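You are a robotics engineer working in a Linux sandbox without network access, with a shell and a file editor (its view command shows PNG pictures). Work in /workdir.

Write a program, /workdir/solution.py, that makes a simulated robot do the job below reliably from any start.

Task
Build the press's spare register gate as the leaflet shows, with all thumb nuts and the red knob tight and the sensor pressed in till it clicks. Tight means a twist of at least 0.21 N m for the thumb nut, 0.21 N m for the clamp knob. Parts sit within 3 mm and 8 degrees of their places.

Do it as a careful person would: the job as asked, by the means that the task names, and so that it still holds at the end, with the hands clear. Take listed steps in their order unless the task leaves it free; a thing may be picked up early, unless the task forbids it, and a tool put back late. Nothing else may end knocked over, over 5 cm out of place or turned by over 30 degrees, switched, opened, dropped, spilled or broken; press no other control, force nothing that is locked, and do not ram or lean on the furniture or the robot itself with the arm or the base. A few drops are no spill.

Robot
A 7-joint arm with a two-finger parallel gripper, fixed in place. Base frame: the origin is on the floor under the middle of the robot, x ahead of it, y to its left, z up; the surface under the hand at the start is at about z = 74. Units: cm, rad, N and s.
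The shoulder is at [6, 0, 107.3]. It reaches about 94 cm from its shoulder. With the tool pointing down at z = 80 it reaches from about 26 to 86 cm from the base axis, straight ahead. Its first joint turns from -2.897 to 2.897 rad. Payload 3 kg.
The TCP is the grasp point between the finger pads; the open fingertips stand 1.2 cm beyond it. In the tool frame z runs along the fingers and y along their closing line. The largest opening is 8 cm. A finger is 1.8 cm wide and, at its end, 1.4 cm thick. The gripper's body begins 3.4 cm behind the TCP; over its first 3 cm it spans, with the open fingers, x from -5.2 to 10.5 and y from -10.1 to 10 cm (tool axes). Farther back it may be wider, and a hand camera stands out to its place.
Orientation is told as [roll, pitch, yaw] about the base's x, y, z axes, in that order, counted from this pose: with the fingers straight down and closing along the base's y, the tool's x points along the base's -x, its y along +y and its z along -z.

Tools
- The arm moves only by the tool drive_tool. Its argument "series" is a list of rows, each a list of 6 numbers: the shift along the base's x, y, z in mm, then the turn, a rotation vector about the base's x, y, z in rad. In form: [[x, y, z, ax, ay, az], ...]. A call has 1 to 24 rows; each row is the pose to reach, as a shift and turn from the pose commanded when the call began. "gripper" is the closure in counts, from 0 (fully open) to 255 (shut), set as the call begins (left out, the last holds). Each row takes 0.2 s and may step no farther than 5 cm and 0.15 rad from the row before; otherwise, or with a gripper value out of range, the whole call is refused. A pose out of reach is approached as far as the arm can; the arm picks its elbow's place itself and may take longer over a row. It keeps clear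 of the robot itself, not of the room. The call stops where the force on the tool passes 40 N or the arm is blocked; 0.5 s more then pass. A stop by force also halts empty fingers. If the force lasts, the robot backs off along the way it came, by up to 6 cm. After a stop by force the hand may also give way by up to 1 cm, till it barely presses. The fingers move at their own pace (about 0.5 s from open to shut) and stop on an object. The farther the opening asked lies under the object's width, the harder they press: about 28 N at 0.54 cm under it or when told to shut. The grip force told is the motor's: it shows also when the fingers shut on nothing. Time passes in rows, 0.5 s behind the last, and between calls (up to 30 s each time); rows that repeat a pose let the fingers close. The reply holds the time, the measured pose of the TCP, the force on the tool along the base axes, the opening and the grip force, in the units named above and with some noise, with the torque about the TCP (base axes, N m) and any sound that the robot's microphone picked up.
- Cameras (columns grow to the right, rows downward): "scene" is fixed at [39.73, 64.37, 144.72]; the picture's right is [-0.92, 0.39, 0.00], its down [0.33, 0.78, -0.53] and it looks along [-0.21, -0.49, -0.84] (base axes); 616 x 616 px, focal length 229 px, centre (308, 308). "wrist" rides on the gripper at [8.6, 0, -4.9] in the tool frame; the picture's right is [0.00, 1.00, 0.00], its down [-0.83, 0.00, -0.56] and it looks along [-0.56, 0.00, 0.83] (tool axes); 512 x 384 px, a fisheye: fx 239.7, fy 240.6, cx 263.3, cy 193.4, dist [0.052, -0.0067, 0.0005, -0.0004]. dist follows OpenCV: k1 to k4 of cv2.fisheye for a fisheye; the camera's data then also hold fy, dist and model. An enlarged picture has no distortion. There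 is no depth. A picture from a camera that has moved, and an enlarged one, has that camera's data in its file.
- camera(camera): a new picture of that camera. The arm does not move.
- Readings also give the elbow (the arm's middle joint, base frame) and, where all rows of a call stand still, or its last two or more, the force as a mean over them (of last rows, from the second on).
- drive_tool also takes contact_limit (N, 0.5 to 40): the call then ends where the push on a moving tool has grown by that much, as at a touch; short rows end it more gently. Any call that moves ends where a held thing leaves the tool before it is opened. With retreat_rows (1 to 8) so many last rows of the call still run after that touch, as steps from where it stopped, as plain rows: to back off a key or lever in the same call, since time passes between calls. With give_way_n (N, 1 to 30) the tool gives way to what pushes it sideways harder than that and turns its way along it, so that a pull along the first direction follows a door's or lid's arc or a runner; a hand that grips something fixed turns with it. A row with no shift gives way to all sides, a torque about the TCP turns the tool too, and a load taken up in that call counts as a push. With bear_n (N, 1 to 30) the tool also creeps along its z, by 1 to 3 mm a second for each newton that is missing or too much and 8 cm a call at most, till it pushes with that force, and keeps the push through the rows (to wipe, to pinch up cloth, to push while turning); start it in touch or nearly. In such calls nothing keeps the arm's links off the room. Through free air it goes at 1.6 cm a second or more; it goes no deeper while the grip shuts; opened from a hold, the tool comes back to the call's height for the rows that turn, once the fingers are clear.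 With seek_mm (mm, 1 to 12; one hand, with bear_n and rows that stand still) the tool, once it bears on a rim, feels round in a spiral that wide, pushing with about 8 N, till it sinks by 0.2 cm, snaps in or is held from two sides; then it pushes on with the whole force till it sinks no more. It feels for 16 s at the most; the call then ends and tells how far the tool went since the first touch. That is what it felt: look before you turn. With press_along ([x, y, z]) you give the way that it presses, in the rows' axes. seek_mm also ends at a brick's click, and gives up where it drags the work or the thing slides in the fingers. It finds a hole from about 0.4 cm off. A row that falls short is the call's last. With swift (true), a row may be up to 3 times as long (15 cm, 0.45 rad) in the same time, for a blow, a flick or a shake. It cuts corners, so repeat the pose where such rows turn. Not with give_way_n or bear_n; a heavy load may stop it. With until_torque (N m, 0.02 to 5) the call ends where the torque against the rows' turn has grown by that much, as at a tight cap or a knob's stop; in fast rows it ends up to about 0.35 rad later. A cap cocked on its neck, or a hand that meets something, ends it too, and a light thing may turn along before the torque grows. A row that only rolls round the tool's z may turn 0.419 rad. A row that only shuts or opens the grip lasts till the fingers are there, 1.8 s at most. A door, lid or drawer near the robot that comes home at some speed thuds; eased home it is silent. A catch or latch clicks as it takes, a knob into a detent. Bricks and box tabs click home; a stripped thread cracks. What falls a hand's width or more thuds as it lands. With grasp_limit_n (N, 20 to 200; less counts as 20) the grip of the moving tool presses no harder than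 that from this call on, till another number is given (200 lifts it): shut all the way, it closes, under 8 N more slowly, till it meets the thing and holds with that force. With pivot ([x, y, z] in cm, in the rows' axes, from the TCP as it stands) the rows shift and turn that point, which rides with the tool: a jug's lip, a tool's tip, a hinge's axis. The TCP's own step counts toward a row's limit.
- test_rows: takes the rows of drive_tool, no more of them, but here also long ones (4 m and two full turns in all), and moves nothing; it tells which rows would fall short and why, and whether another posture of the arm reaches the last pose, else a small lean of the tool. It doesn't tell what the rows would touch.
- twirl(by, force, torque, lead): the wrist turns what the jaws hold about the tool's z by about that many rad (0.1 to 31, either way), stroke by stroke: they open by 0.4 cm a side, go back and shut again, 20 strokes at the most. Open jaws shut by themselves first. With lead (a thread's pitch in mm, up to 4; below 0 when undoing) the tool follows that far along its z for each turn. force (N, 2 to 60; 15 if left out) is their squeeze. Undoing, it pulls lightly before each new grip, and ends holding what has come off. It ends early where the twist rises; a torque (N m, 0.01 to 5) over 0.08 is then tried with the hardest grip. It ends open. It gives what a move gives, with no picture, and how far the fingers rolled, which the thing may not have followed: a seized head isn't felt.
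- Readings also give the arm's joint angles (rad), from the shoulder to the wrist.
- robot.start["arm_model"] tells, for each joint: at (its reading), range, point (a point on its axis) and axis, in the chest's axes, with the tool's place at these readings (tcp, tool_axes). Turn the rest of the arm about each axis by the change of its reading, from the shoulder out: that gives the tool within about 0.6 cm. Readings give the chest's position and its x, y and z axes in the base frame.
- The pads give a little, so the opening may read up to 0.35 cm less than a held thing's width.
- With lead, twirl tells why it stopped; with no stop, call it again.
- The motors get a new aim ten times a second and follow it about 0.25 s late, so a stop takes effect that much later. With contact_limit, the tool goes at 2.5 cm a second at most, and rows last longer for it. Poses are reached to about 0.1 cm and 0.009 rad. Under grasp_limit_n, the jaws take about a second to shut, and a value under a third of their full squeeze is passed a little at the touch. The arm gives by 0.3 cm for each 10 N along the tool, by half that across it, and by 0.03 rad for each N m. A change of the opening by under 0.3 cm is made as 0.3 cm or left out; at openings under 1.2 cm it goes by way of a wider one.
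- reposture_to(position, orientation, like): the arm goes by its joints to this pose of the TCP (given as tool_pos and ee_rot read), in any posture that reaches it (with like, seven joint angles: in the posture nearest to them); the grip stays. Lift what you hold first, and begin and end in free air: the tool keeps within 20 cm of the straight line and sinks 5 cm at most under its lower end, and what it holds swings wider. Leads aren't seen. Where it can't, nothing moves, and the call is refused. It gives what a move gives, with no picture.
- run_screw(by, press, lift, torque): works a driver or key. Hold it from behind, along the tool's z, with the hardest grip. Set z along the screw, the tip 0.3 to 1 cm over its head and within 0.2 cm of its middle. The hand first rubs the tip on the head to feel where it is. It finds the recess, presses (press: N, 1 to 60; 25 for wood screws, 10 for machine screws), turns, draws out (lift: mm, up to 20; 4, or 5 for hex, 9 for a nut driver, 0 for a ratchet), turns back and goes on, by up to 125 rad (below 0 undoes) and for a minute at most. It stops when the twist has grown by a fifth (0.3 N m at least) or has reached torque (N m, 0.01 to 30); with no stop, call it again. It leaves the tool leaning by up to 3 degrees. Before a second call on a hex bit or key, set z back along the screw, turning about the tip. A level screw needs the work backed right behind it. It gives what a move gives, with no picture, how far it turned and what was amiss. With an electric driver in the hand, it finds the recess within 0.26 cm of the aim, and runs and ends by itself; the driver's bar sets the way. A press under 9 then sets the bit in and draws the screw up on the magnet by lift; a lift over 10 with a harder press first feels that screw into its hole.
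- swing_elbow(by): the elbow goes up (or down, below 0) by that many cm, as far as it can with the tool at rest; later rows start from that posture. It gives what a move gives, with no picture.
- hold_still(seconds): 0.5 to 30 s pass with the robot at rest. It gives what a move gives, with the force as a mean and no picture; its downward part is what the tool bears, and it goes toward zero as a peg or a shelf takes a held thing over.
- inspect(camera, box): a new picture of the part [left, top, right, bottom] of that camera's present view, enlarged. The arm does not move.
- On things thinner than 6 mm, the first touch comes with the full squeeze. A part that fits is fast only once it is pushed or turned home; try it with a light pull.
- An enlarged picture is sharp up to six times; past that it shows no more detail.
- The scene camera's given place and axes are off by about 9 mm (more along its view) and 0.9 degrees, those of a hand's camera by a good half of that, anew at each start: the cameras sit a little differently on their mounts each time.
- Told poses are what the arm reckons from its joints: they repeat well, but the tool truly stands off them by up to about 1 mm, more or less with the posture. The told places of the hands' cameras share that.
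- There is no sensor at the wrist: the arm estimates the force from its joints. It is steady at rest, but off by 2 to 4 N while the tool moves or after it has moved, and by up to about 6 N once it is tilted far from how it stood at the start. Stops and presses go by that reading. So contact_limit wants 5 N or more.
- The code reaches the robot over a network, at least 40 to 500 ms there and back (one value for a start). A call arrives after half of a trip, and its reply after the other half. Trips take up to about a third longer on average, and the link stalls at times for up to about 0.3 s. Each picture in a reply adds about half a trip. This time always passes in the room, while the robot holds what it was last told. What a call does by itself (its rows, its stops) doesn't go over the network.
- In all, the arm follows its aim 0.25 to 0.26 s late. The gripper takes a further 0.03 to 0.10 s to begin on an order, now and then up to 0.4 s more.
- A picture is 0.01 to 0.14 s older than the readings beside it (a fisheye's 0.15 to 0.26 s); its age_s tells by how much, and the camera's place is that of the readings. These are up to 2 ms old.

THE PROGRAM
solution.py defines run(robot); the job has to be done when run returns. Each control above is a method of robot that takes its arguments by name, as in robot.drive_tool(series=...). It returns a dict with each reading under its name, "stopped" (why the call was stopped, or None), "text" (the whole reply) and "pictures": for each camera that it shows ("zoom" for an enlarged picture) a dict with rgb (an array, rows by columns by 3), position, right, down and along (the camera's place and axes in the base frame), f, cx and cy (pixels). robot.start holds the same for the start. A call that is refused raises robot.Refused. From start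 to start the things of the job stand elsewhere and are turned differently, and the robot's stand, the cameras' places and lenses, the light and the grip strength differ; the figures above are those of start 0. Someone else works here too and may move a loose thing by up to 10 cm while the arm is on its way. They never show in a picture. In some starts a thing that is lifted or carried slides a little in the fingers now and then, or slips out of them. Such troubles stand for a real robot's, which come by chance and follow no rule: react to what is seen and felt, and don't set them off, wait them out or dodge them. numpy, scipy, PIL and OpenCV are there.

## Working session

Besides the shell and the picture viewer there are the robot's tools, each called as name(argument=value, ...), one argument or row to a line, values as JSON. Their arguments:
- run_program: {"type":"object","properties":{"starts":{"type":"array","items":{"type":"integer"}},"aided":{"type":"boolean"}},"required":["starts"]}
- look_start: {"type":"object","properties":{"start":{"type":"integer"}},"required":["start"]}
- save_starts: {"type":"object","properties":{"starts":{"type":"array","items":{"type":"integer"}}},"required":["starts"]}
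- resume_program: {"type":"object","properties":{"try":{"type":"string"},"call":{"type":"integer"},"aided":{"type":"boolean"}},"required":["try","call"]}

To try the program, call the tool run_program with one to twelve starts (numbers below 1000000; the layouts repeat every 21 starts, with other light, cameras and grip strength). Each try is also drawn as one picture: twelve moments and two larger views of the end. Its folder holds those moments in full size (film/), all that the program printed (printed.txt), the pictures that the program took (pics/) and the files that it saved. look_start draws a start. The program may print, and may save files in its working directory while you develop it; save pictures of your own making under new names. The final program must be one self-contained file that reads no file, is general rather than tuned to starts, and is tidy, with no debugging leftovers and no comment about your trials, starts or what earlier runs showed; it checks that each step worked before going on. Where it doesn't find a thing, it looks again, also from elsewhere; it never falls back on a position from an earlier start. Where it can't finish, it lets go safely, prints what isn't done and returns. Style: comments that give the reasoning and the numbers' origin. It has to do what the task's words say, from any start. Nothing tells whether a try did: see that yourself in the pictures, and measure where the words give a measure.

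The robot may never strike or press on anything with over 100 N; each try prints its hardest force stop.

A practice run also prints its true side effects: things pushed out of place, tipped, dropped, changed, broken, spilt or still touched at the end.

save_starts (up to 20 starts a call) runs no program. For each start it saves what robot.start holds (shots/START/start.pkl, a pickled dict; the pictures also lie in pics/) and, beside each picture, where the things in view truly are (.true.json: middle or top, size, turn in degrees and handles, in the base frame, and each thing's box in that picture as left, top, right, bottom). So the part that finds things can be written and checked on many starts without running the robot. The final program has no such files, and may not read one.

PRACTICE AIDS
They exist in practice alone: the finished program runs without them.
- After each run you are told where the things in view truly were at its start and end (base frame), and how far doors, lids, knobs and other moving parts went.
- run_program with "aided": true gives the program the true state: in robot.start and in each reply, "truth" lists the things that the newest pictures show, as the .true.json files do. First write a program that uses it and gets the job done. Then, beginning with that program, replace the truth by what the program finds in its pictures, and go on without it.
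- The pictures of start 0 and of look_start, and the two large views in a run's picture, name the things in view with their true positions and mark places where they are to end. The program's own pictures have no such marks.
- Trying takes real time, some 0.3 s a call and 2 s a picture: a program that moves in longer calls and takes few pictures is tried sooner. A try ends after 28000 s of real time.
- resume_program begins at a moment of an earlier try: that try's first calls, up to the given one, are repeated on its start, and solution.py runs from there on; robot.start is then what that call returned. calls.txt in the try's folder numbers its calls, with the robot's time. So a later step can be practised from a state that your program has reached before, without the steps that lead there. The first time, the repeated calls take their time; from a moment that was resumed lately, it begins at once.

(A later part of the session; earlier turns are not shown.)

```bash
cd /workdir && cat src/30_vision.py src/35_calib.py
```

```text
# ---------------------------------------------------------------- pictures
class Picture:
    """A picture with its camera.  `mount` is the error of the `told` camera pose, in its own axes."""

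    def __init__(self, data, told, mount):
        self.rgb, self.told = data["rgb"], told
        self.height, self.width = self.rgb.shape[:2]
        self.f = np.array([data["f"], data.get("fy", data["f"])])
        self.centre = np.array([data["cx"], data["cy"]]) - 0.5
        self.dist = data["dist"] if data.get("model") == "fisheye" else None
        self.set_mount(mount)
        # The root evens out the grain between light and dark areas.
        self.soft = cv2.GaussianBlur(np.sqrt(self.rgb.astype(np.float32)), (0, 0), 0.8)
        self.grain = np.median(norm(self.soft[::3, 1:] - self.soft[::3, :-1], axis=2))
        self.hand = []                  # (shape, pose) of the fingers
        self.maps = {}

    def set_mount(self, mount):
        self.pose = self.told @ mount
        self.eye = self.pose[:3, 3]

    def project(self, pts, pose=None):
        q = apply(inv(self.pose if pose is None else pose), pts)
        if self.dist is None:
            return q[..., :2] / np.maximum(q[..., 2:], 1e-3) * self.f + self.centre
        return fisheye(q, self.dist) * self.f + self.centre

    def inside(self, px, margin=0):
        ok = ((px >= margin) & (px <= np.array([self.width, self.height]) - 1 - margin)).all(-1)
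        if self.dist is not None:
            ok &= norm(px - self.centre, axis=-1) < LENS_RADIUS
        return ok

    def sample(self, image, px):
        px = px.astype(np.float32)
        return cv2.remap(image, px[..., 0], px[..., 1], cv2.INTER_LINEAR, borderMode=cv2.BORDER_REPLICATE)

    def ground(self, px, height):
        """Where the ray through a pixel meets that height."""
        xy = (np.asarray(px, float) - self.centre) / self.f
        if self.dist is not None:
            xy = cv2.fisheye.undistortPoints(xy.reshape(1, 1, 2), np.eye(3), np.array(self.dist)).ravel()
        ray = self.pose[:3, :3] @ (*xy, 1)
        return self.eye + ray * (height - self.eye[2]) / min(ray[2], -1e-3)

    def scale(self, point):
        """Pixels per cm at that point."""
        return self.f[0] / norm(point - self.eye)


def fisheye(q, k):
    r = np.maximum(np.hypot(q[..., 0], q[..., 1]), 1e-9)
    a = np.arctan2(r, q[..., 2])
    return q[..., :2] * (a * (1 + k[0] * a ** 2 + k[1] * a ** 4 + k[2] * a ** 6 + k[3] * a ** 8) / r)[..., None]


def tones(soft):
    """Log brightness, blueness and greenness: light and colour cast only add constants to these."""
    r, g, b = np.moveaxis(2 * np.log(soft + 0.7), -1, 0)
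    return np.stack([(r + g + b) / 3, b - r, g - (r + b) / 2], -1)


# ---------------------------------------------------------------- fitting outlines to edges
def in_sight(pic, pts, blockers, margin=4):
    """Which of the points are in the picture and behind nothing."""
    keep = pic.inside(pic.project(pts), margin) & (apply(inv(pic.pose), pts)[:, 2] > 1)
    rays = pts - pic.eye
    rays /= norm(rays, axis=1, keepdims=True)
    for shape, pose in list(blockers) + pic.hand:
        near = keep & (norm(np.cross(rays, apply(pose, shape.middle) - pic.eye), axis=1) < shape.size / 2 + 0.5)
        if near.any():
            back = inv(pose)
            keep[near] = ~shape.hides(apply(back, pts[near]), apply(back, pic.eye), shape.slack)
    return keep


def visible_outline(pic, shape, pose, blockers, step):
    """The outline's points and tangents (own frame) that this picture can show."""
    pts, tans = shape.outline(apply(inv(pose), pic.eye), step)
    keep = in_sight(pic, apply(pose, pts), blockers)
    return pts[keep], tans[keep]


def normals(pic, pose, pts, tans):
    px = pic.project(apply(pose, pts))
    along = pic.project(apply(pose, pts + 0.01 * tans)) - px
    along /= norm(along, axis=1, keepdims=True) + 1e-9
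    return px, along, np.c_[-along[:, 1], along[:, 0]]


def nearest_edges(pic, px, along, across, window):
    """For each point, the offset (px) and weight of the best edge across the outline."""
    pitch = max(0.5, window / 16)
    steps = np.arange(-window - 2 * pitch, window + 2.01 * pitch, pitch)
    rays = px[:, None] + across[:, None] * steps[:, None]
    before, after = (pic.sample(pic.soft, rays + s * along[:, None]) + pic.sample(pic.soft, rays + 3 * s * along[:, None])
                     for s in SIDES)
    profile = (before + after) / 4
    slope = norm(profile[:, 2:] - profile[:, :-2], axis=2) / (2 * pitch)
    askew = norm(before - after, axis=2)[:, 2:-2] / 8          # the slope along the outline
    a, b, c, steps = slope[:, :-2], slope[:, 1:-1], slope[:, 2:], steps[2:-2]
    peak = (b >= a) & (b > c) & (b > max(0.12, 1.5 * pic.grain)) & (b > 2 * askew)
    merit = np.where(peak, np.minimum(b, 0.8) * np.exp(-1.4 * (steps / window) ** 2), 0)
    k = merit.argmax(1)
    a, b, c = (v[np.arange(len(k)), k] for v in (a, b, c))
    offset = steps[k] + 0.5 * pitch * (a - c) / np.minimum(a - 2 * b + c, -1e-6)
    return offset, np.where(merit.max(1) > 0, np.minimum(b / 0.6, 1), 0)


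def frame_at(shape, pose, axes):
    frame = np.eye(4) if axes is None else axes.copy()
    frame[:3, 3] = apply(pose, shape.middle)
    return frame


def fit(shape, pose, pics, sigma, windows, blockers=(), axes=None, start=(0,) * 6):
    """Moves a shape till its outline lies on the pictures' edges.

    sigma is the doubt in the given pose: shifts and turns about the shape's middle in `axes`
    (the robot's if None); the search begins `start` away from it.  windows are the search widths
    in cm, one for each round.
    Returns the pose and the share of the outline that lies on an edge.
    """
    frame = frame_at(shape, pose, axes)
    local = inv(frame) @ pose
    sigma = np.maximum(sigma, 1e-5)
    x, support = np.array(start, float), 0.0
    for width in windows:
        now = frame @ nudge(x) @ local
        rows = []
        for pic in pics:
            scale = pic.scale(frame[:3, 3])
            pts, tans = visible_outline(pic, shape, now, blockers, max(4 / scale, shape.size / 150))
            if len(pts) < 6:
                continue
            px, along, across = normals(pic, now, pts, tans)
            window = max(2.5, width * scale)
            offset, weight = nearest_edges(pic, px, along, across, window)
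            slopes = [((pic.project(apply(frame @ nudge(x + d) @ local, pts)) - px) * across).sum(1) / 1e-4
                      for d in 1e-4 * np.eye(6)]
            # An edge is placed to about half a pixel, and never better than its bevel of 0.15 mm.
            noise = np.hypot(0.5, 0.015 * scale)
            rows.append(np.c_[np.array(slopes).T / noise, offset / noise, weight,
                              np.full(len(pts), max(1.2, window / noise / 3))])
        if not rows:
            return pose, 0.0
        rows = np.vstack(rows)
        J, offset, weight, spread = rows[:, :6], rows[:, 6], rows[:, 7], rows[:, 8]
        step = np.zeros(6)
        for _ in range(6):
            # Neighbours on one edge err alike, so ten of them count as one measurement.
            w = 0.1 * weight / (1 + ((offset - J @ step) / spread) ** 2) ** 2
            step = np.linalg.solve(J.T @ (J * w[:, None]) + np.diag(sigma ** -2.0), J.T @ (w * offset) - x / sigma ** 2)
        x = x + step
        support = np.mean(np.minimum(2 * weight, 1) * (np.abs(offset - J @ step) < 2.5))
    return frame @ nudge(x) @ local, support


def edge_maps(pic, shrink):
    """Edge strength for eight directions in the picture made smaller, spread by a pixel."""
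    if shrink not in pic.maps:
        small = cv2.resize(pic.soft, None, fx=1 / shrink, fy=1 / shrink, interpolation=cv2.INTER_AREA)
        gx, gy = (cv2.Sobel(small, -1, *d, scale=1 / 8) for d in ((1, 0), (0, 1)))
        power = [norm(gx * np.cos(a) + gy * np.sin(a), axis=2) for a in np.arange(8) * np.pi / 8]
        clear = [np.tanh(np.maximum(power[k] - 1.5 * power[(k + 4) % 8] - 0.05, 0) / 0.4) for k in range(8)]
        pic.maps[shrink] = np.array([cv2.GaussianBlur(c, (0, 0), 0.6) for c in clear], np.float32)
    return pic.maps[shrink]


def directions(across):
    return np.round(np.arctan2(across[:, 1], across[:, 0]) / (np.pi / 8)).astype(int) % 8


def search(shape, poses, pic, reach, blockers=(), cell=0.12):
    """Slides the outline of each pose over the picture, up to `reach` cm; the best come first."""
    middle = apply(poses[0], shape.middle)
    scale = pic.scale(middle)
    shrink = max(1, int(round(scale * cell)))
    r = int(np.ceil(reach * scale / shrink))
    maps = np.pad(edge_maps(pic, shrink), ((0, 0), (r + 1, r + 1), (r + 1, r + 1)))
    found = []
    for pose in poses:
        pts, tans = visible_outline(pic, shape, pose, blockers, shape.size / 22)
        if len(pts) < 12:
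            continue
        px, _, across = normals(pic, pose, pts, tans)
        at = np.round((px + 0.5) / shrink - 0.5).astype(int) + 1
        votes = sum(maps[k, v:v + 2 * r + 1, u:u + 2 * r + 1] for k, (u, v) in zip(directions(across), at))
        v, u = np.unravel_index(votes.argmax(), votes.shape)
        middle = apply(pose, shape.middle)
        there = pic.ground(pic.project(middle) + shrink * np.array([u - r, v - r]), middle[2])
        found.append((votes[v, u] / (len(pts) + 10), shift(*there - middle) @ pose))
    return sorted(found, key=lambda f: -f[0])


def refit(shape, pose, pics, sigma, spread, blockers=(), axes=None):
    """Like fit, for a thing that may have moved: where it fits poorly, poses up to `spread` away are tried too."""
    windows = (0.3, 0.2, 0.1, 0.06, 0.06)
    best = fit(shape, pose, pics, sigma, windows, blockers, axes)
    if best[1] > 0.85:
        return best
    frame = frame_at(shape, pose, axes)
    step = np.maximum(np.repeat((0.12, 0.3 / shape.size), 3), np.array(spread) / 10)
    ticks = [d * np.arange(-int(s / d), int(s / d) + 1) for s, d in zip(spread, step)]
    grid = np.stack(np.meshgrid(*ticks), -1).reshape(-1, 6)
    turns, votes = Rotation.from_rotvec(grid[:, 3:]).as_matrix().transpose(0, 2, 1), np.zeros(len(grid))
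    for pic in pics:
        pts, tans = visible_outline(pic, shape, pose, blockers, shape.size / 25)
        shrink = max(1, int(round(0.1 * pic.scale(frame[:3, 3]))))
        maps = np.pad(edge_maps(pic, shrink), ((0, 0), (1, 1), (1, 1)))
        px = pic.project(apply(frame, apply(inv(frame) @ pose, pts) @ turns + grid[:, None, :3]))
        u, v = np.moveaxis(np.clip((px + 0.5) / shrink + 1, 0, np.array(maps.shape[:0:-1]) - 1).astype(int), -1, 0)
        votes += maps[directions(normals(pic, pose, pts, tans)[2]), v, u].sum(1)
    # The farther the move, the better it has to fit to be believed.
    doubt = np.maximum(sigma, np.array(spread) / 2)
    votes *= 1 - 0.08 * norm(grid / (doubt + 1e-5), axis=1)
    need = best[1] + 0.05
    for _ in range(4):
        k = votes.argmax()
        votes[(np.abs(grid - grid[k]) < 2.5 * step).all(1)] = -1
        other, support = fit(shape, pose, pics, doubt, windows, blockers, axes, grid[k])
        move = inv(frame) @ other @ inv(pose) @ frame
        merit = support - 0.08 * norm(np.r_[move[:3, 3], rotvec(move)] / (doubt + 1e-5))
        if merit > need:
            best, need = (other, support), merit
    return best


# ---------------------------------------------------------------- the base and the camera's mount
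FLAT = np.array([1, 1, 0.05, 0.002, 0.002, 0.1])      # doubt in the pose of a thing that lies on a known top


def spot_base(pic):
    """Rough poses of the base from the two blue belts on its feed table, the likeliest first."""
    cell = 0.5
    xs, ys = (np.arange(c - 60, c + 60, cell) for c in pic.eye[:2])
    px = pic.project(np.stack(np.broadcast_arrays(xs[None], ys[:, None], BENCH + 3.6), -1))
    seen = pic.inside(px)
    top = tones(pic.sample(pic.soft, px))[..., 1:]
    blue, green = np.moveaxis(np.where(seen[..., None], top, np.median(top[seen], 0)).astype(np.float32), -1, 0)
    k = np.arange(-32, 33) * cell
    found = []
    for yaw in np.radians(np.arange(0, 360, 6)):
        x = k[None] * np.cos(yaw) + k[:, None] * np.sin(yaw) - 7.8
        y = np.abs(k[:, None] * np.cos(yaw) - k[None] * np.sin(yaw))
        grey = (x > -12.3) & (x < 6) & (y < np.where(x < -3.3, 12, 8))
        belt = grey & (x < -3.1) & (y > 3.8) & (y < 6.2)
        share = belt.sum() / grey.sum()
        mean = (grey / grey.sum()).astype(np.float32)
        contrast = cv2.filter2D(blue, -1, (belt / belt.sum() - mean).astype(np.float32))
        spread = sum(cv2.filter2D(c * c, -1, mean) - cv2.filter2D(c, -1, mean) ** 2 for c in (blue, green))
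        match = contrast * np.sqrt(share / (1 - share) / (np.maximum(spread, 0) + 0.03 ** 2))
        i, j = np.unravel_index(match.argmax(), match.shape)
        found.append((match[i, j], shift(xs[j], ys[i], BENCH) @ turn(z=yaw) @ shift(x=7.8)))
    found.sort(key=lambda f: -f[0])
    fits = [fit(BASE, pose, [pic], FLAT, (1.0, 0.7, 0.5, 0.3)) for match, pose in found[:8] if match > 0.5]
    return sorted(fits, key=lambda f: -f[1])


def calibrate(pics, base):
    """The error of the camera's mount, and the base's pose, from pictures with the hand turned differently.

    The base stands still, so whatever makes it seem to move from picture to picture is the mount's error.
    Returns the mount, the base's pose and the remaining misfit in pixels.
    """
    def misfit(x):
        pose = base @ nudge(x[6:])
        out = [(pic.project(apply(pose, pts), pic.told @ nudge(x[:6])) - px).ravel() * 3 / np.sqrt(len(pts))
               for pic, pts, px in views]
        # The mount's stated error, a level base, and the bench's height to the arm's accuracy.
        return np.concatenate(out + [x[:3] / 0.6, x[3:6] / 0.012, x[9:11] / 0.002, [(pose[2, 3] - BENCH) / 0.1]])

    x = np.zeros(12)
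    for first in (True, False, False):          # each round starts the outlines nearer to their edges
        views = []
        for pic in pics:
            pic.set_mount(nudge(x[:6]))
            starts = [base @ nudge(x[6:])]
            if first:
                turned = [base @ turn(z=a) for a in np.radians((-3, -1.5, 0, 1.5, 3))]
                starts = [pose for _, pose in search(BASE, turned, pic, 3.0, cell=0.2)[:2]]
            fits = [fit(BASE, pose, [pic], np.array([1, 1, 1, 0.02, 0.02, 0.03]), (0.6, 0.4, 0.3, 0.2, 0.1, 0.1))
                    for pose in starts]
            pose, support = max(fits, key=lambda f: f[1], default=(None, 0))
            if support > 0.5:
                pts = visible_outline(pic, BASE, pose, (), 1.5)[0]
                views.append((pic, pts, pic.project(apply(pose, pts))))
        if len(views) < len(pics) - 1:
            return np.eye(4), base, np.inf
        best = least_squares(misfit, x, x_scale=[1, 1, 1, 0.03, 0.03, 0.03] * 2)
        x = best.x
    for pic in pics:
        pic.set_mount(nudge(x[:6]))
    return nudge(x[:6]), base @ nudge(x[6:]), np.sqrt(2 * best.cost / len(views)) / 3
```

```bash
cd /workdir && cat src/40_scene.py src/50_arm.py
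```

```text
# ---------------------------------------------------------------- what lies where
class Thing:
    def __init__(self, kind, pose):
        self.kind, self.shape, self.pose = kind, kind.shape, pose
        self.seated = False             # built into the gate

    @property
    def middle(self):
        return apply(self.pose, self.shape.middle)


class TopView:
    """The bench from straight above, pieced together from the steepest picture of each spot."""
    CELL = 0.25

    def __init__(self, pics, low, high, level):
        self.xs, self.ys = (np.arange(a, b, self.CELL) for a, b in zip(low, high))
        self.grid = np.stack(np.broadcast_arrays(self.xs[None], self.ys[:, None], level), -1)
        self.tones = np.full(self.grid.shape, 9.0, np.float32)          # like nothing
        self.source = np.full(self.grid.shape[:2], -1)
        self.pics = pics
        best = np.zeros(self.grid.shape[:2])
        for k, pic in enumerate(pics):
            steep = (pic.eye[2] - level) / norm(self.grid - pic.eye, axis=2)
            use = steep > np.maximum(best, 0.4)
            use[use] = in_sight(pic, self.grid[use], (), 1)
            self.tones[use] = tones(pic.sample(pic.soft, pic.project(self.grid)))[use]
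            best[use], self.source[use] = steep[use], k

    def within(self, outline):
        """The cells inside a convex outline."""
        corners = np.round((outline - self.grid[0, 0, :2]) / self.CELL).astype(np.int32)
        return cv2.fillConvexPoly(np.zeros(self.source.shape, np.uint8), corners, 1) > 0

    def shows(self, thing, blockers):
        """Whether a thing lies within the view, and most of it in sight."""
        pts = apply(thing.pose, thing.shape.skin(1.5))
        inside = (pts[:, :2] > self.grid[0, 0, :2]) & (pts[:, :2] < self.grid[-1, -1, :2])
        return inside.all(1).mean() > 0.5 and np.any([in_sight(pic, pts, blockers) for pic in self.pics], 0).mean() > 0.5

    def covered(self, thing):
        """The cells in which that thing shows."""
        out = np.zeros(self.source.shape, bool)
        near = norm(self.grid - thing.middle, axis=2) < thing.shape.size + 1
        back = inv(thing.pose)
        for k, pic in enumerate(self.pics):
            use = near & (self.source == k)
            if use.any():
                below = self.grid[use] + (self.grid[use] - pic.eye) * 0.1
                out[use] = thing.shape.hides(apply(back, below), apply(back, pic.eye), 0.1)
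        return out

    def peaks(self, like, where, kind, rest, yaws, count):
        """The places and turns at which the kind's footprint covers its colour best."""
        n = int((kind.shape.size / 2 + 1.5) / self.CELL)
        k = np.arange(-n, n + 1) * self.CELL
        under = np.stack(np.broadcast_arrays(k[None], k[:, None], -1.0), -1).reshape(-1, 3)
        under, above = apply(inv(rest), under), apply(inv(rest), (0, 0, 1e4))
        inner, outer = (np.any([solid.hides(under, above, grow) for solid in kind.cores], 0) for grow in (0, 0.8))
        rim = outer & ~inner
        stamp = (inner / inner.sum() - 0.85 * rim / rim.sum()).reshape(len(k), -1).astype(np.float32)
        best, turns = np.full(like.shape, -1.0), np.zeros(like.shape)
        for yaw in yaws:
            turned = cv2.warpAffine(stamp, cv2.getRotationMatrix2D((n, n), -np.degrees(yaw), 1), stamp.shape)
            match = cv2.filter2D(like, -1, turned, borderType=cv2.BORDER_CONSTANT)
            turns[match > best] = yaw
            best = np.maximum(best, match)
        best *= where
        found = []
        while len(found) < count and best.max() > 0.08:
            i, j = np.unravel_index(best.argmax(), best.shape)
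            found.append((self.xs[j], self.ys[i], turns[i, j]))
            best[np.hypot(self.xs[None] - self.xs[j], self.ys[:, None] - self.ys[i]) < 1.5 + 0.08 * kind.shape.size] = 0
        return found


class Scene:
    """All that is known to be on the bench."""

    def __init__(self, base, pics):
        self.base = Thing(GATE, base)
        self.things = [self.base]
        self.bench = base[2, 3]
        self.clutter = np.zeros((0, 3))         # points on things that are no part of the job
        self.outline = None                     # of the bench top
        self.ghosts = []                        # finds that a closer look did not bear out
        self.misses = []                        # tool poses at which a grasp failed
        # Round the base most of the ground is bare, and greener than anything that lies on it.
        view = TopView(pics, base[:2, 3] - 30, base[:2, 3] + 30, self.bench)
        ground = view.tones[(view.source >= 0) & ~view.covered(self.base)]
        self.bench_tone = np.median(ground[ground[:, 2] > np.percentile(ground[:, 2], 85) - 0.04], 0)

    def of(self, kind):
        return [t for t in self.things if t.kind is kind]

    def loose(self, kinds=COUNTS):
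        return [t for t in self.things if t.kind in kinds and not t.seated]

    def missing(self, *kinds):
        return sum(COUNTS[kind] - len(self.of(kind)) for kind in kinds)

    def on_base(self, thing):
        x, y, _ = apply(inv(self.base.pose), thing.middle)
        return BASE.low[0] < x < BASE.high[0] and abs(y) < 15

    def blockers(self, *but):
        return [(t.shape, t.pose) for t in self.things if t not in but]

    def level(self, x, y):
        """The height of what a thing would rest on there."""
        z = np.arange(0.05, 13, 0.1)
        column = np.c_[x + 0 * z, y + 0 * z, self.bench + z]
        inside = sum(t.shape.distance(apply(inv(t.pose), column)) < 0
                     for t in self.things if t.kind in FIXTURES or t.seated)
        return self.bench + (z[inside > 0].max() + 0.05 if inside.any() else 0)

    def likeness(self, kind, shades):
        """How well these tones suit the kind.  Brass that mirrors a lamp burns out to white."""
        glare = (kind in (BLOCK, BRIDGE)) & (np.abs(shades[..., 0] - 5.6) < 0.1)
        return np.maximum(kind.likeness(shades - self.bench_tone), 0.7 * glare)

    def colour_match(self, kind, pose, pics, blockers):
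        """How much of the thing shows in its colour; of several boxes, the worst counts."""
        shares = []
        for solid in kind.cores:
            pts = solid.skin(max(0.4, solid.size / 25))
            inner = apply(pose, pts + 0.25 * (solid.middle - pts))
            samples = [np.zeros(3)]
            for pic in pics:
                seen = in_sight(pic, apply(pose, pts), blockers) & ~kind.shape.hides(pts, apply(inv(pose), pic.eye))
                if seen.any():
                    shades = tones(pic.sample(pic.soft, pic.project(inner[seen])[None]))[0]
                    samples.append(self.likeness(kind, shades))
            shares.append(np.concatenate(samples).mean())
        return min(shares)

    def locate(self, kind, pose, pics, reach, blockers, swing=0.0, sigma=FLAT):
        """The best pose within `reach` and `swing` of the given one, and its merit from 0 to 1."""
        pts = apply(pose, kind.shape.skin(max(1.0, kind.shape.size / 10)))
        seen = np.array([in_sight(pic, pts, blockers) for pic in pics])
        shown = seen.sum(1) * np.sqrt([pic.scale(pts.mean(0)) for pic in pics])
        pics = [pics[k] for k in np.argsort(shown)[::-1][:4] if shown[k] > 0.3 * max(shown)]
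        if not pics:
            return pose, 0.0
        middle = shift(*apply(pose, kind.shape.middle))
        steps = int(swing * kind.shape.size / 0.5)
        turns = [middle @ turn(z=a) @ inv(middle) @ pose for a in np.linspace(-swing, swing, 2 * steps + 1) * (steps > 0)]
        fits = [fit(kind.shape, start, pics, sigma, (0.35, 0.2, 0.1, 0.1), blockers)
                for _, start in search(kind.shape, turns, pics[0], reach, blockers)[:2]]
        pose, support = max(fits, key=lambda f: f[1], default=(pose, 0.0))
        colour = self.colour_match(kind, pose, pics, blockers)
        return pose, support * min(1, colour / 0.55) * min(1, seen.any(0).mean() / 0.5)

    def find(self, kind, view, count, rests, but=()):
        """Up to `count` things of that kind that are not yet known, as (merit, pose), the best first."""
        others = [t for t in self.things if t not in but]
        like = self.likeness(kind, view.tones).astype(np.float32)
        for thing in others:
            # Something may lie on the base, the rack or the cradle; where it has their colour, it comes last.
            alike = min(1, 3 * kind.likeness(thing.kind.colour[0])) if thing.kind in FIXTURES else np.inf
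            like[view.covered(thing)] *= max(0, 1 - 0.75 * alike)
        found, where = [], view.within(self.outline)
        for rest in rests:
            yaws = kind.yaws(rest, 1.5)
            swing = 0.0 if len(yaws) == 1 else yaws[1] * (2 if kind.shape.size < 8 else 1)
            if kind is LEAFLET:         # it faces the worker, as the base does; the floor's edges do not
                yaws = yaws[np.abs(wrap(yaws - yaw_of(self.base.pose))) < 0.7]
            for x, y, yaw in view.peaks(like, where, kind, rest, yaws, count + 4):
                level = self.level(x, y) if kind.shape.size < 10 else self.bench
                for way in (0, np.pi) if kind is RACK else (0,):
                    pose, merit = self.locate(kind, shift(x, y, level) @ turn(z=yaw + way) @ rest, view.pics, 1.5,
                                              self.blockers(*but), swing)
                    found.append((merit, pose))
        best = []
        for merit, pose in sorted(found, key=lambda f: -f[0]):
            skin = apply(pose, np.vstack([kind.shape.skin(0.5), kind.cores[0].middle]))
            taken = self.blockers(*but) + [(kind.shape, p) for _, p in best]
            ghost = any(g.kind is kind and norm(between(g.pose, pose)[:3]) < 0.7 for g in self.ghosts)
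            if merit > 0.3 and not ghost and all(s.distance(apply(inv(p), skin)).min() > -0.35 for s, p in taken):
                best.append((merit, pose))
        return best[:count]

    def add(self, kind, pose, pics):
        """Notes a thing, and what belongs with it."""
        self.things.append(Thing(kind, pose))
        if kind is LEAFLET:
            self.things.append(Thing(STAND, pose @ inv(kind.rests[0])))
        if kind is RACK:
            fingers = [self.locate(FINGER, pose @ seat, pics, 0.4, self.blockers()) for seat in RACK_SEATS]
            fingers = sorted(fingers, key=lambda f: -f[1])[:COUNTS[FINGER] - len(self.of(FINGER))]
            self.things += [Thing(FINGER, finger) for finger, merit in fingers if merit > 0.2]
        if kind is PINCH and not self.of(CRADLE):
            under = shift(*pose[:2, 3], self.bench) @ turn(z=np.arctan2(pose[1, 2], pose[0, 2]))
            tries = [self.locate(CRADLE, under @ shift(y=3 * s), pics, 0.3, self.blockers()) for s in SIDES]
            self.things.append(Thing(CRADLE, max(tries, key=lambda t: t[1])[0]))

    def update(self, view):
        """Forgets the things that this view shows to be gone, and looks in it for all that are missing."""
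        for thing in self.loose() + self.of(RACK) + self.of(CRADLE):
            if view.shows(thing, self.blockers(thing)):
                thing.pose, merit = self.locate(thing.kind, thing.pose, view.pics, 0.5, self.blockers(thing), 0.1)
                if merit < 0.3:
                    note("gone", thing.kind.name, merit)  # DEV
                    self.things.remove(thing)
        # Things are looked for as they usually lie before they are looked for toppled.  Large and
        # boldly coloured ones come first, and then no longer mislead the search for the others.
        order = (LEAFLET, RACK, DRIVE, PINCH, BRIDGE, BAR, GUIDE, PAD, SENSOR, KNOB, SPRING, BLOCK, NUT, FINGER)
        for usual, kind in itertools.product((True, False), order):
            missing = (COUNTS[kind] or 1) - len(self.of(kind))
            if missing > 0:
                for merit, pose in self.find(kind, view, missing, kind.rests[:1] if usual else kind.rests):
                    if merit > (0.55 if usual else 0.3):
                        note("found", kind.name, (inv(self.base.pose) @ pose)[:3, 3], pose[2, :3], merit)  # DEV
                        self.add(kind, pose, view.pics)
        self.map_clutter(view)

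    def map_clutter(self, view):
        """Notes what is neither bench nor a known thing, and takes it to be 1 cm high."""
        known = np.any([view.covered(t) for t in self.things], 0).astype(np.uint8)
        odd = view.within(self.outline) & (np.abs(view.tones - self.bench_tone) > (1.2, 0.2, 0.09)).any(-1)
        odd &= (view.source >= 0) & (cv2.dilate(known, np.ones((7, 7))) == 0)
        stale = ((self.clutter[:, :2] > view.grid[0, 0, :2]) & (self.clutter[:, :2] < view.grid[-1, -1, :2])).all(1)
        self.clutter = np.vstack([self.clutter[~stale], view.grid[cv2.erode(odd.astype(np.uint8), np.ones((2, 2))) > 0]])

    def map_bench(self, view):
        """Notes the outline of all that is bench-coloured."""
        green = (np.abs(view.tones - self.bench_tone) < (0.8, 0.12, 0.05)).all(-1).astype(np.uint8)
        hull = cv2.convexHull(cv2.findNonZero(cv2.erode(green, np.ones((5, 5)))))
        self.outline = view.grid[0, 0, :2] + hull[:, 0] * view.CELL

    def inland(self, point):
        """How far a point lies inside the bench's edge."""
        return cv2.pointPolygonTest(self.outline.astype(np.float32), tuple(map(float, point[:2])), True)


class Relief:
    """The heights of all that is on the bench round a point.  What clears it can always rise straight up."""
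    CELLS = 400

    def __init__(self, scene, centre, cell, margins, but=()):
        self.cell, self.margins = cell, margins
        self.low = centre[:2] - cell * self.CELLS / 2
        heights = np.full((self.CELLS, self.CELLS), scene.bench, np.float32)
        near = [t for t in scene.things if t not in but and norm(t.middle - centre) < t.shape.size / 2 + 0.7 * cell * self.CELLS]
        for pts in [apply(t.pose, t.shape.skin(cell)) for t in near]:
            np.maximum.at(heights, self.cells(pts), pts[:, 2])
        for dx, dy in itertools.product((0, 0.12), repeat=2):
            np.maximum.at(heights, self.cells(scene.clutter + (dx, dy, 0)), scene.clutter[:, 2])
        heights = cv2.morphologyEx(heights, cv2.MORPH_CLOSE, np.ones((3, 3)))
        heights[[0, -1]] = heights[:, [0, -1]] = scene.bench        # what lay outside has piled up on the border
        self.widened = []
        for n in np.round(np.array(margins) / cell).astype(int):
            k = np.arange(-n, n + 1)
            self.widened.append(cv2.dilate(heights, (np.hypot(k[None], k[:, None]) < n + 0.5).astype(np.uint8)))

    def cells(self, pts):
        ij = np.clip(((pts[..., :2] - self.low) / self.cell).astype(int), 0, self.CELLS - 1)
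        return ij[..., 0], ij[..., 1]

    def gaps(self, poses, pts):
        """For each margin and pose: the least height of the points over the relief widened by that margin."""
        world = pts @ poses[:, :3, :3].transpose(0, 2, 1) + poses[:, None, :3, 3]
        cells = self.cells(world)
        return np.array([(world[..., 2] - heights[cells]).min(1) for heights in self.widened])


# ---------------------------------------------------------------- the arm
class Trouble(Exception):
    """A step did not work out."""


def polar(T):
    """A tool pose as bearing, radius, height, yaw against the bearing, and lean (two numbers).

    Paths that are straight in these keep off the robot and inside the range of its last joint,
    which allows a yaw of -2.08 to 3.65 against the bearing.
    """
    upright = T @ DOWN
    axis = np.cross((0, 0, 1), upright[:3, 2])
    lean = axis * np.arctan2(norm(axis), upright[2, 2]) / max(norm(axis), 1e-9)
    yaw = yaw_of(turn(*-lean) @ upright)
    bearing = np.arctan2(T[1, 3], T[0, 3] - SHOULDER[0])
    return np.array([bearing, norm(T[:2, 3] - SHOULDER[:2]), T[2, 3], wrap(yaw - bearing - 0.785) + 0.785,
                     *apply(turn(z=-yaw), lean)[:2]])


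def unpolar(v):
    bearing, radius, z, yaw, *lean = v
    return (shift(SHOULDER[0] + radius * np.cos(bearing), radius * np.sin(bearing), z)
            @ turn(z=bearing + yaw) @ turn(*lean) @ DOWN)


def counts(opening):
    """The opening falls evenly from 8 cm at 0 counts to none at 255."""
    return int(np.clip(255 * (1 - opening / 8.05), 0, 255))


class Arm:
    def __init__(self, robot):
        self.robot = robot
        model = robot.start["arm_model"]
        chest = np.array(robot.start["chest position"])
        self.at, self.limits = np.array(model["at"]), np.array(model["range"])
        self.points, self.axes = np.array(model["point"]) + chest, np.array([unit(a) for a in model["axis"]])
        self.sounds = []
        self.read(robot.start)
        self.home = self.tool           # the tool's pose at the readings self.at
        self.aim, self.trust = self.tool, 0
        self.mount = np.eye(4)

    def read(self, reply):
        self.tool = shift(*reply["tool_pos"])
        self.tool[:3, :3] = Rotation.from_euler("xyz", reply["ee_rot"]).as_matrix() @ DOWN[:3, :3]
        self.joints, self.elbow, self.opening = reply["joint angles"], reply["elbow"], reply["gripper_width"]
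        self.squeeze = reply["gripper_force"]  # DEV
        self.force, self.torque = np.array(reply["ft_force"]), np.array(reply["torque"])  # DEV
        self.stopped = reply["stopped"]
        self.sounds += [line for line in reply["text"].splitlines() if line.startswith("heard")]

    def drive(self, poses, **options):
        rows = [between(self.aim, T) * (10, 10, 10, 1, 1, 1) for T in poses]
        try:
            self.read(self.robot.drive_tool(series=np.round(rows, 5).tolist(), **options))
        except self.robot.Refused as refusal:
            raise Trouble(f"a move was refused: {refusal}")
        self.aim = poses[-1]
        if self.stopped or "bear_n" in options:
            self.aim, self.trust = self.tool, 0

    def follow(self, poses, **options):
        """Drives through the poses, one row each; tells whether it got to the end.

        Rows count from the commanded pose, which is not told.  The measured pose scatters
        round it by half a millimetre, so a running mean of the difference keeps track of it.
        """
        poses = line(self.aim, poses[0], 4.5) + list(poses[1:])
        for k in range(0, len(poses), 24):
            self.drive(poses[k:k + 24], **options)
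            off = between(self.aim, self.tool)
            if self.stopped or norm(off[:3]) > 2.5:
                self.aim, self.trust = self.tool, 0
                return False
            self.trust = 1 if norm(off[:3]) > 0.2 or norm(off[3:]) > 0.02 else min(self.trust + 1, 4)
            self.aim = moved(self.aim, off / self.trust)
        return True

    def glide(self, goal, step=1.5, rest=0, **options):
        """A straight move; `rest` rows at its end let the arm come to a stand."""
        return self.follow(line(self.aim, goal, step) + [goal] * rest, **options)

    def rise(self, by, step=1.0, **options):
        return self.glide(shift(z=by) @ self.aim, step, **options)

    def rolls(self, by, step=0.4):
        """A row in which the fingers move, and then rows that only roll round the tool's z."""
        return [self.aim @ turn(z=a) for a in np.linspace(0, by, int(np.ceil(abs(by) / step)) + 1)]

    def set_opening(self, opening):
        self.drive([self.aim] * 2, gripper=counts(opening))
        if opening and not self.trust:          # rid of its load, the tool springs to the commanded pose
            self.aim, self.trust = self.tool, 1

    def forward(self, q):
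        """For each row of joint angles: the tool's pose, and how it moves with them (a radian counting as 30 cm)."""
        R, t, columns = np.tile(np.eye(3), (len(q), 1, 1)), np.zeros((len(q), 3)), []
        for point, axis, angle in zip(self.points, self.axes, (q - self.at).T):
            columns.append((R @ axis, R @ point + t))
            R = R @ Rotation.from_rotvec(np.outer(angle, axis)).as_matrix()
            t = columns[-1][1] - R @ point
        tools = np.tile(np.eye(4), (len(q), 1, 1))
        tools[:, :3, :3], tools[:, :3, 3] = R @ self.home[:3, :3], R @ self.home[:3, 3] + t
        return tools, np.stack([np.c_[np.cross(a, tools[:, :3, 3] - p) / 30, a] for a, p in columns], -1)

    def posture(self, poses):
        """The joint angles that reach each pose with the elbow up and the wrist unwound, and whether they do."""
        v = np.array([polar(T) for T in poses])
        q = np.c_[v[:, 0], np.tile((0.4, 0, 1.7, 0, 1.04), (len(v), 1)), -v[:, 3]]
        for _ in range(16):
            tools, J = self.forward(q)
            error = np.c_[(poses - tools)[:, :3, 3] / 30,
                          Rotation.from_matrix(poses[:, :3, :3] @ tools[:, :3, :3].transpose(0, 2, 1)).as_rotvec()]
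            Jt = J.transpose(0, 2, 1)
            step = (Jt @ np.linalg.solve(J @ Jt + 0.003 * np.eye(6), error[..., None]))[..., 0]
            q = q + step / np.maximum(1, np.abs(step).max(1, keepdims=True) / 0.5)
        return q, norm(error, axis=1) < 0.01

    def slack(self, poses):
        """How far (rad) the joints stay from their limits at each pose; below zero out of reach."""
        q, reached = self.posture(poses)
        limits = self.limits.copy()
        limits[3, 0] = 0.5              # the elbow is straight at 0.47, and the arm is at its longest
        return np.where(reached, np.minimum(q - limits[:, 0], limits[:, 1] - q).min(1), -1.0)

    def unwind(self):
        """Takes the usual posture again, high over the bench, after the wrist has wound round its stretched pose.

        A wound wrist bends by only 33 degrees, so the hand rises in line with the forearm where it has to.
        """
        self.rise(BENCH + 36 - self.aim[2, 3], 3)
        for _ in range(int(max(BENCH + 36 - self.aim[2, 3], 0) / 3)):
            toward = np.cross(self.aim[:3, 2], unit(self.aim[:3, 3] - self.elbow))
            self.follow([moved(self.aim, np.r_[0, 0, 3, toward * min(1, 0.12 / (norm(toward) + 1e-6))])])
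        pose = unpolar((polar(self.tool)[0], 50, BENCH + 38, 0, 0, 0))
        try:
            self.read(self.robot.reposture_to(position=pose[:3, 3].tolist(), orientation=[0, 0, float(yaw_of(pose @ DOWN))],
                                              like=self.posture(pose[None])[0][0].tolist()))
        except self.robot.Refused as refusal:
            raise Trouble(f"a move was refused: {refusal}")
        self.aim, self.trust = self.tool, 0

    def picture(self, point=None, radius=None):
        """A wrist picture enlarged round that point, or as wide as an enlarged one can be."""
        centre, half = np.array([263.0, 192.0]), 190
        if point is not None:
            q = apply(inv(self.tool @ CAMERA @ self.mount), point)
            half = int(np.clip(240 * radius / norm(q), 45, 190))
            centre = np.clip(fisheye(q, LENS) * 240 + centre, half, np.array([512, 384]) - half)
        box = [int(c + s * half) for s in (-1, 1) for c in centre]
        return self.develop(self.robot.inspect(camera="wrist", box=box)["pictures"]["zoom"])

    def develop(self, data):
        # The camera's place is taken from the tool's, so that both share any offset of the readings.
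        pic = Picture(data, self.tool @ CAMERA, self.mount)
        pic.hand = [(hand_shape(round(self.opening, 1)), self.tool)]
        return pic
```

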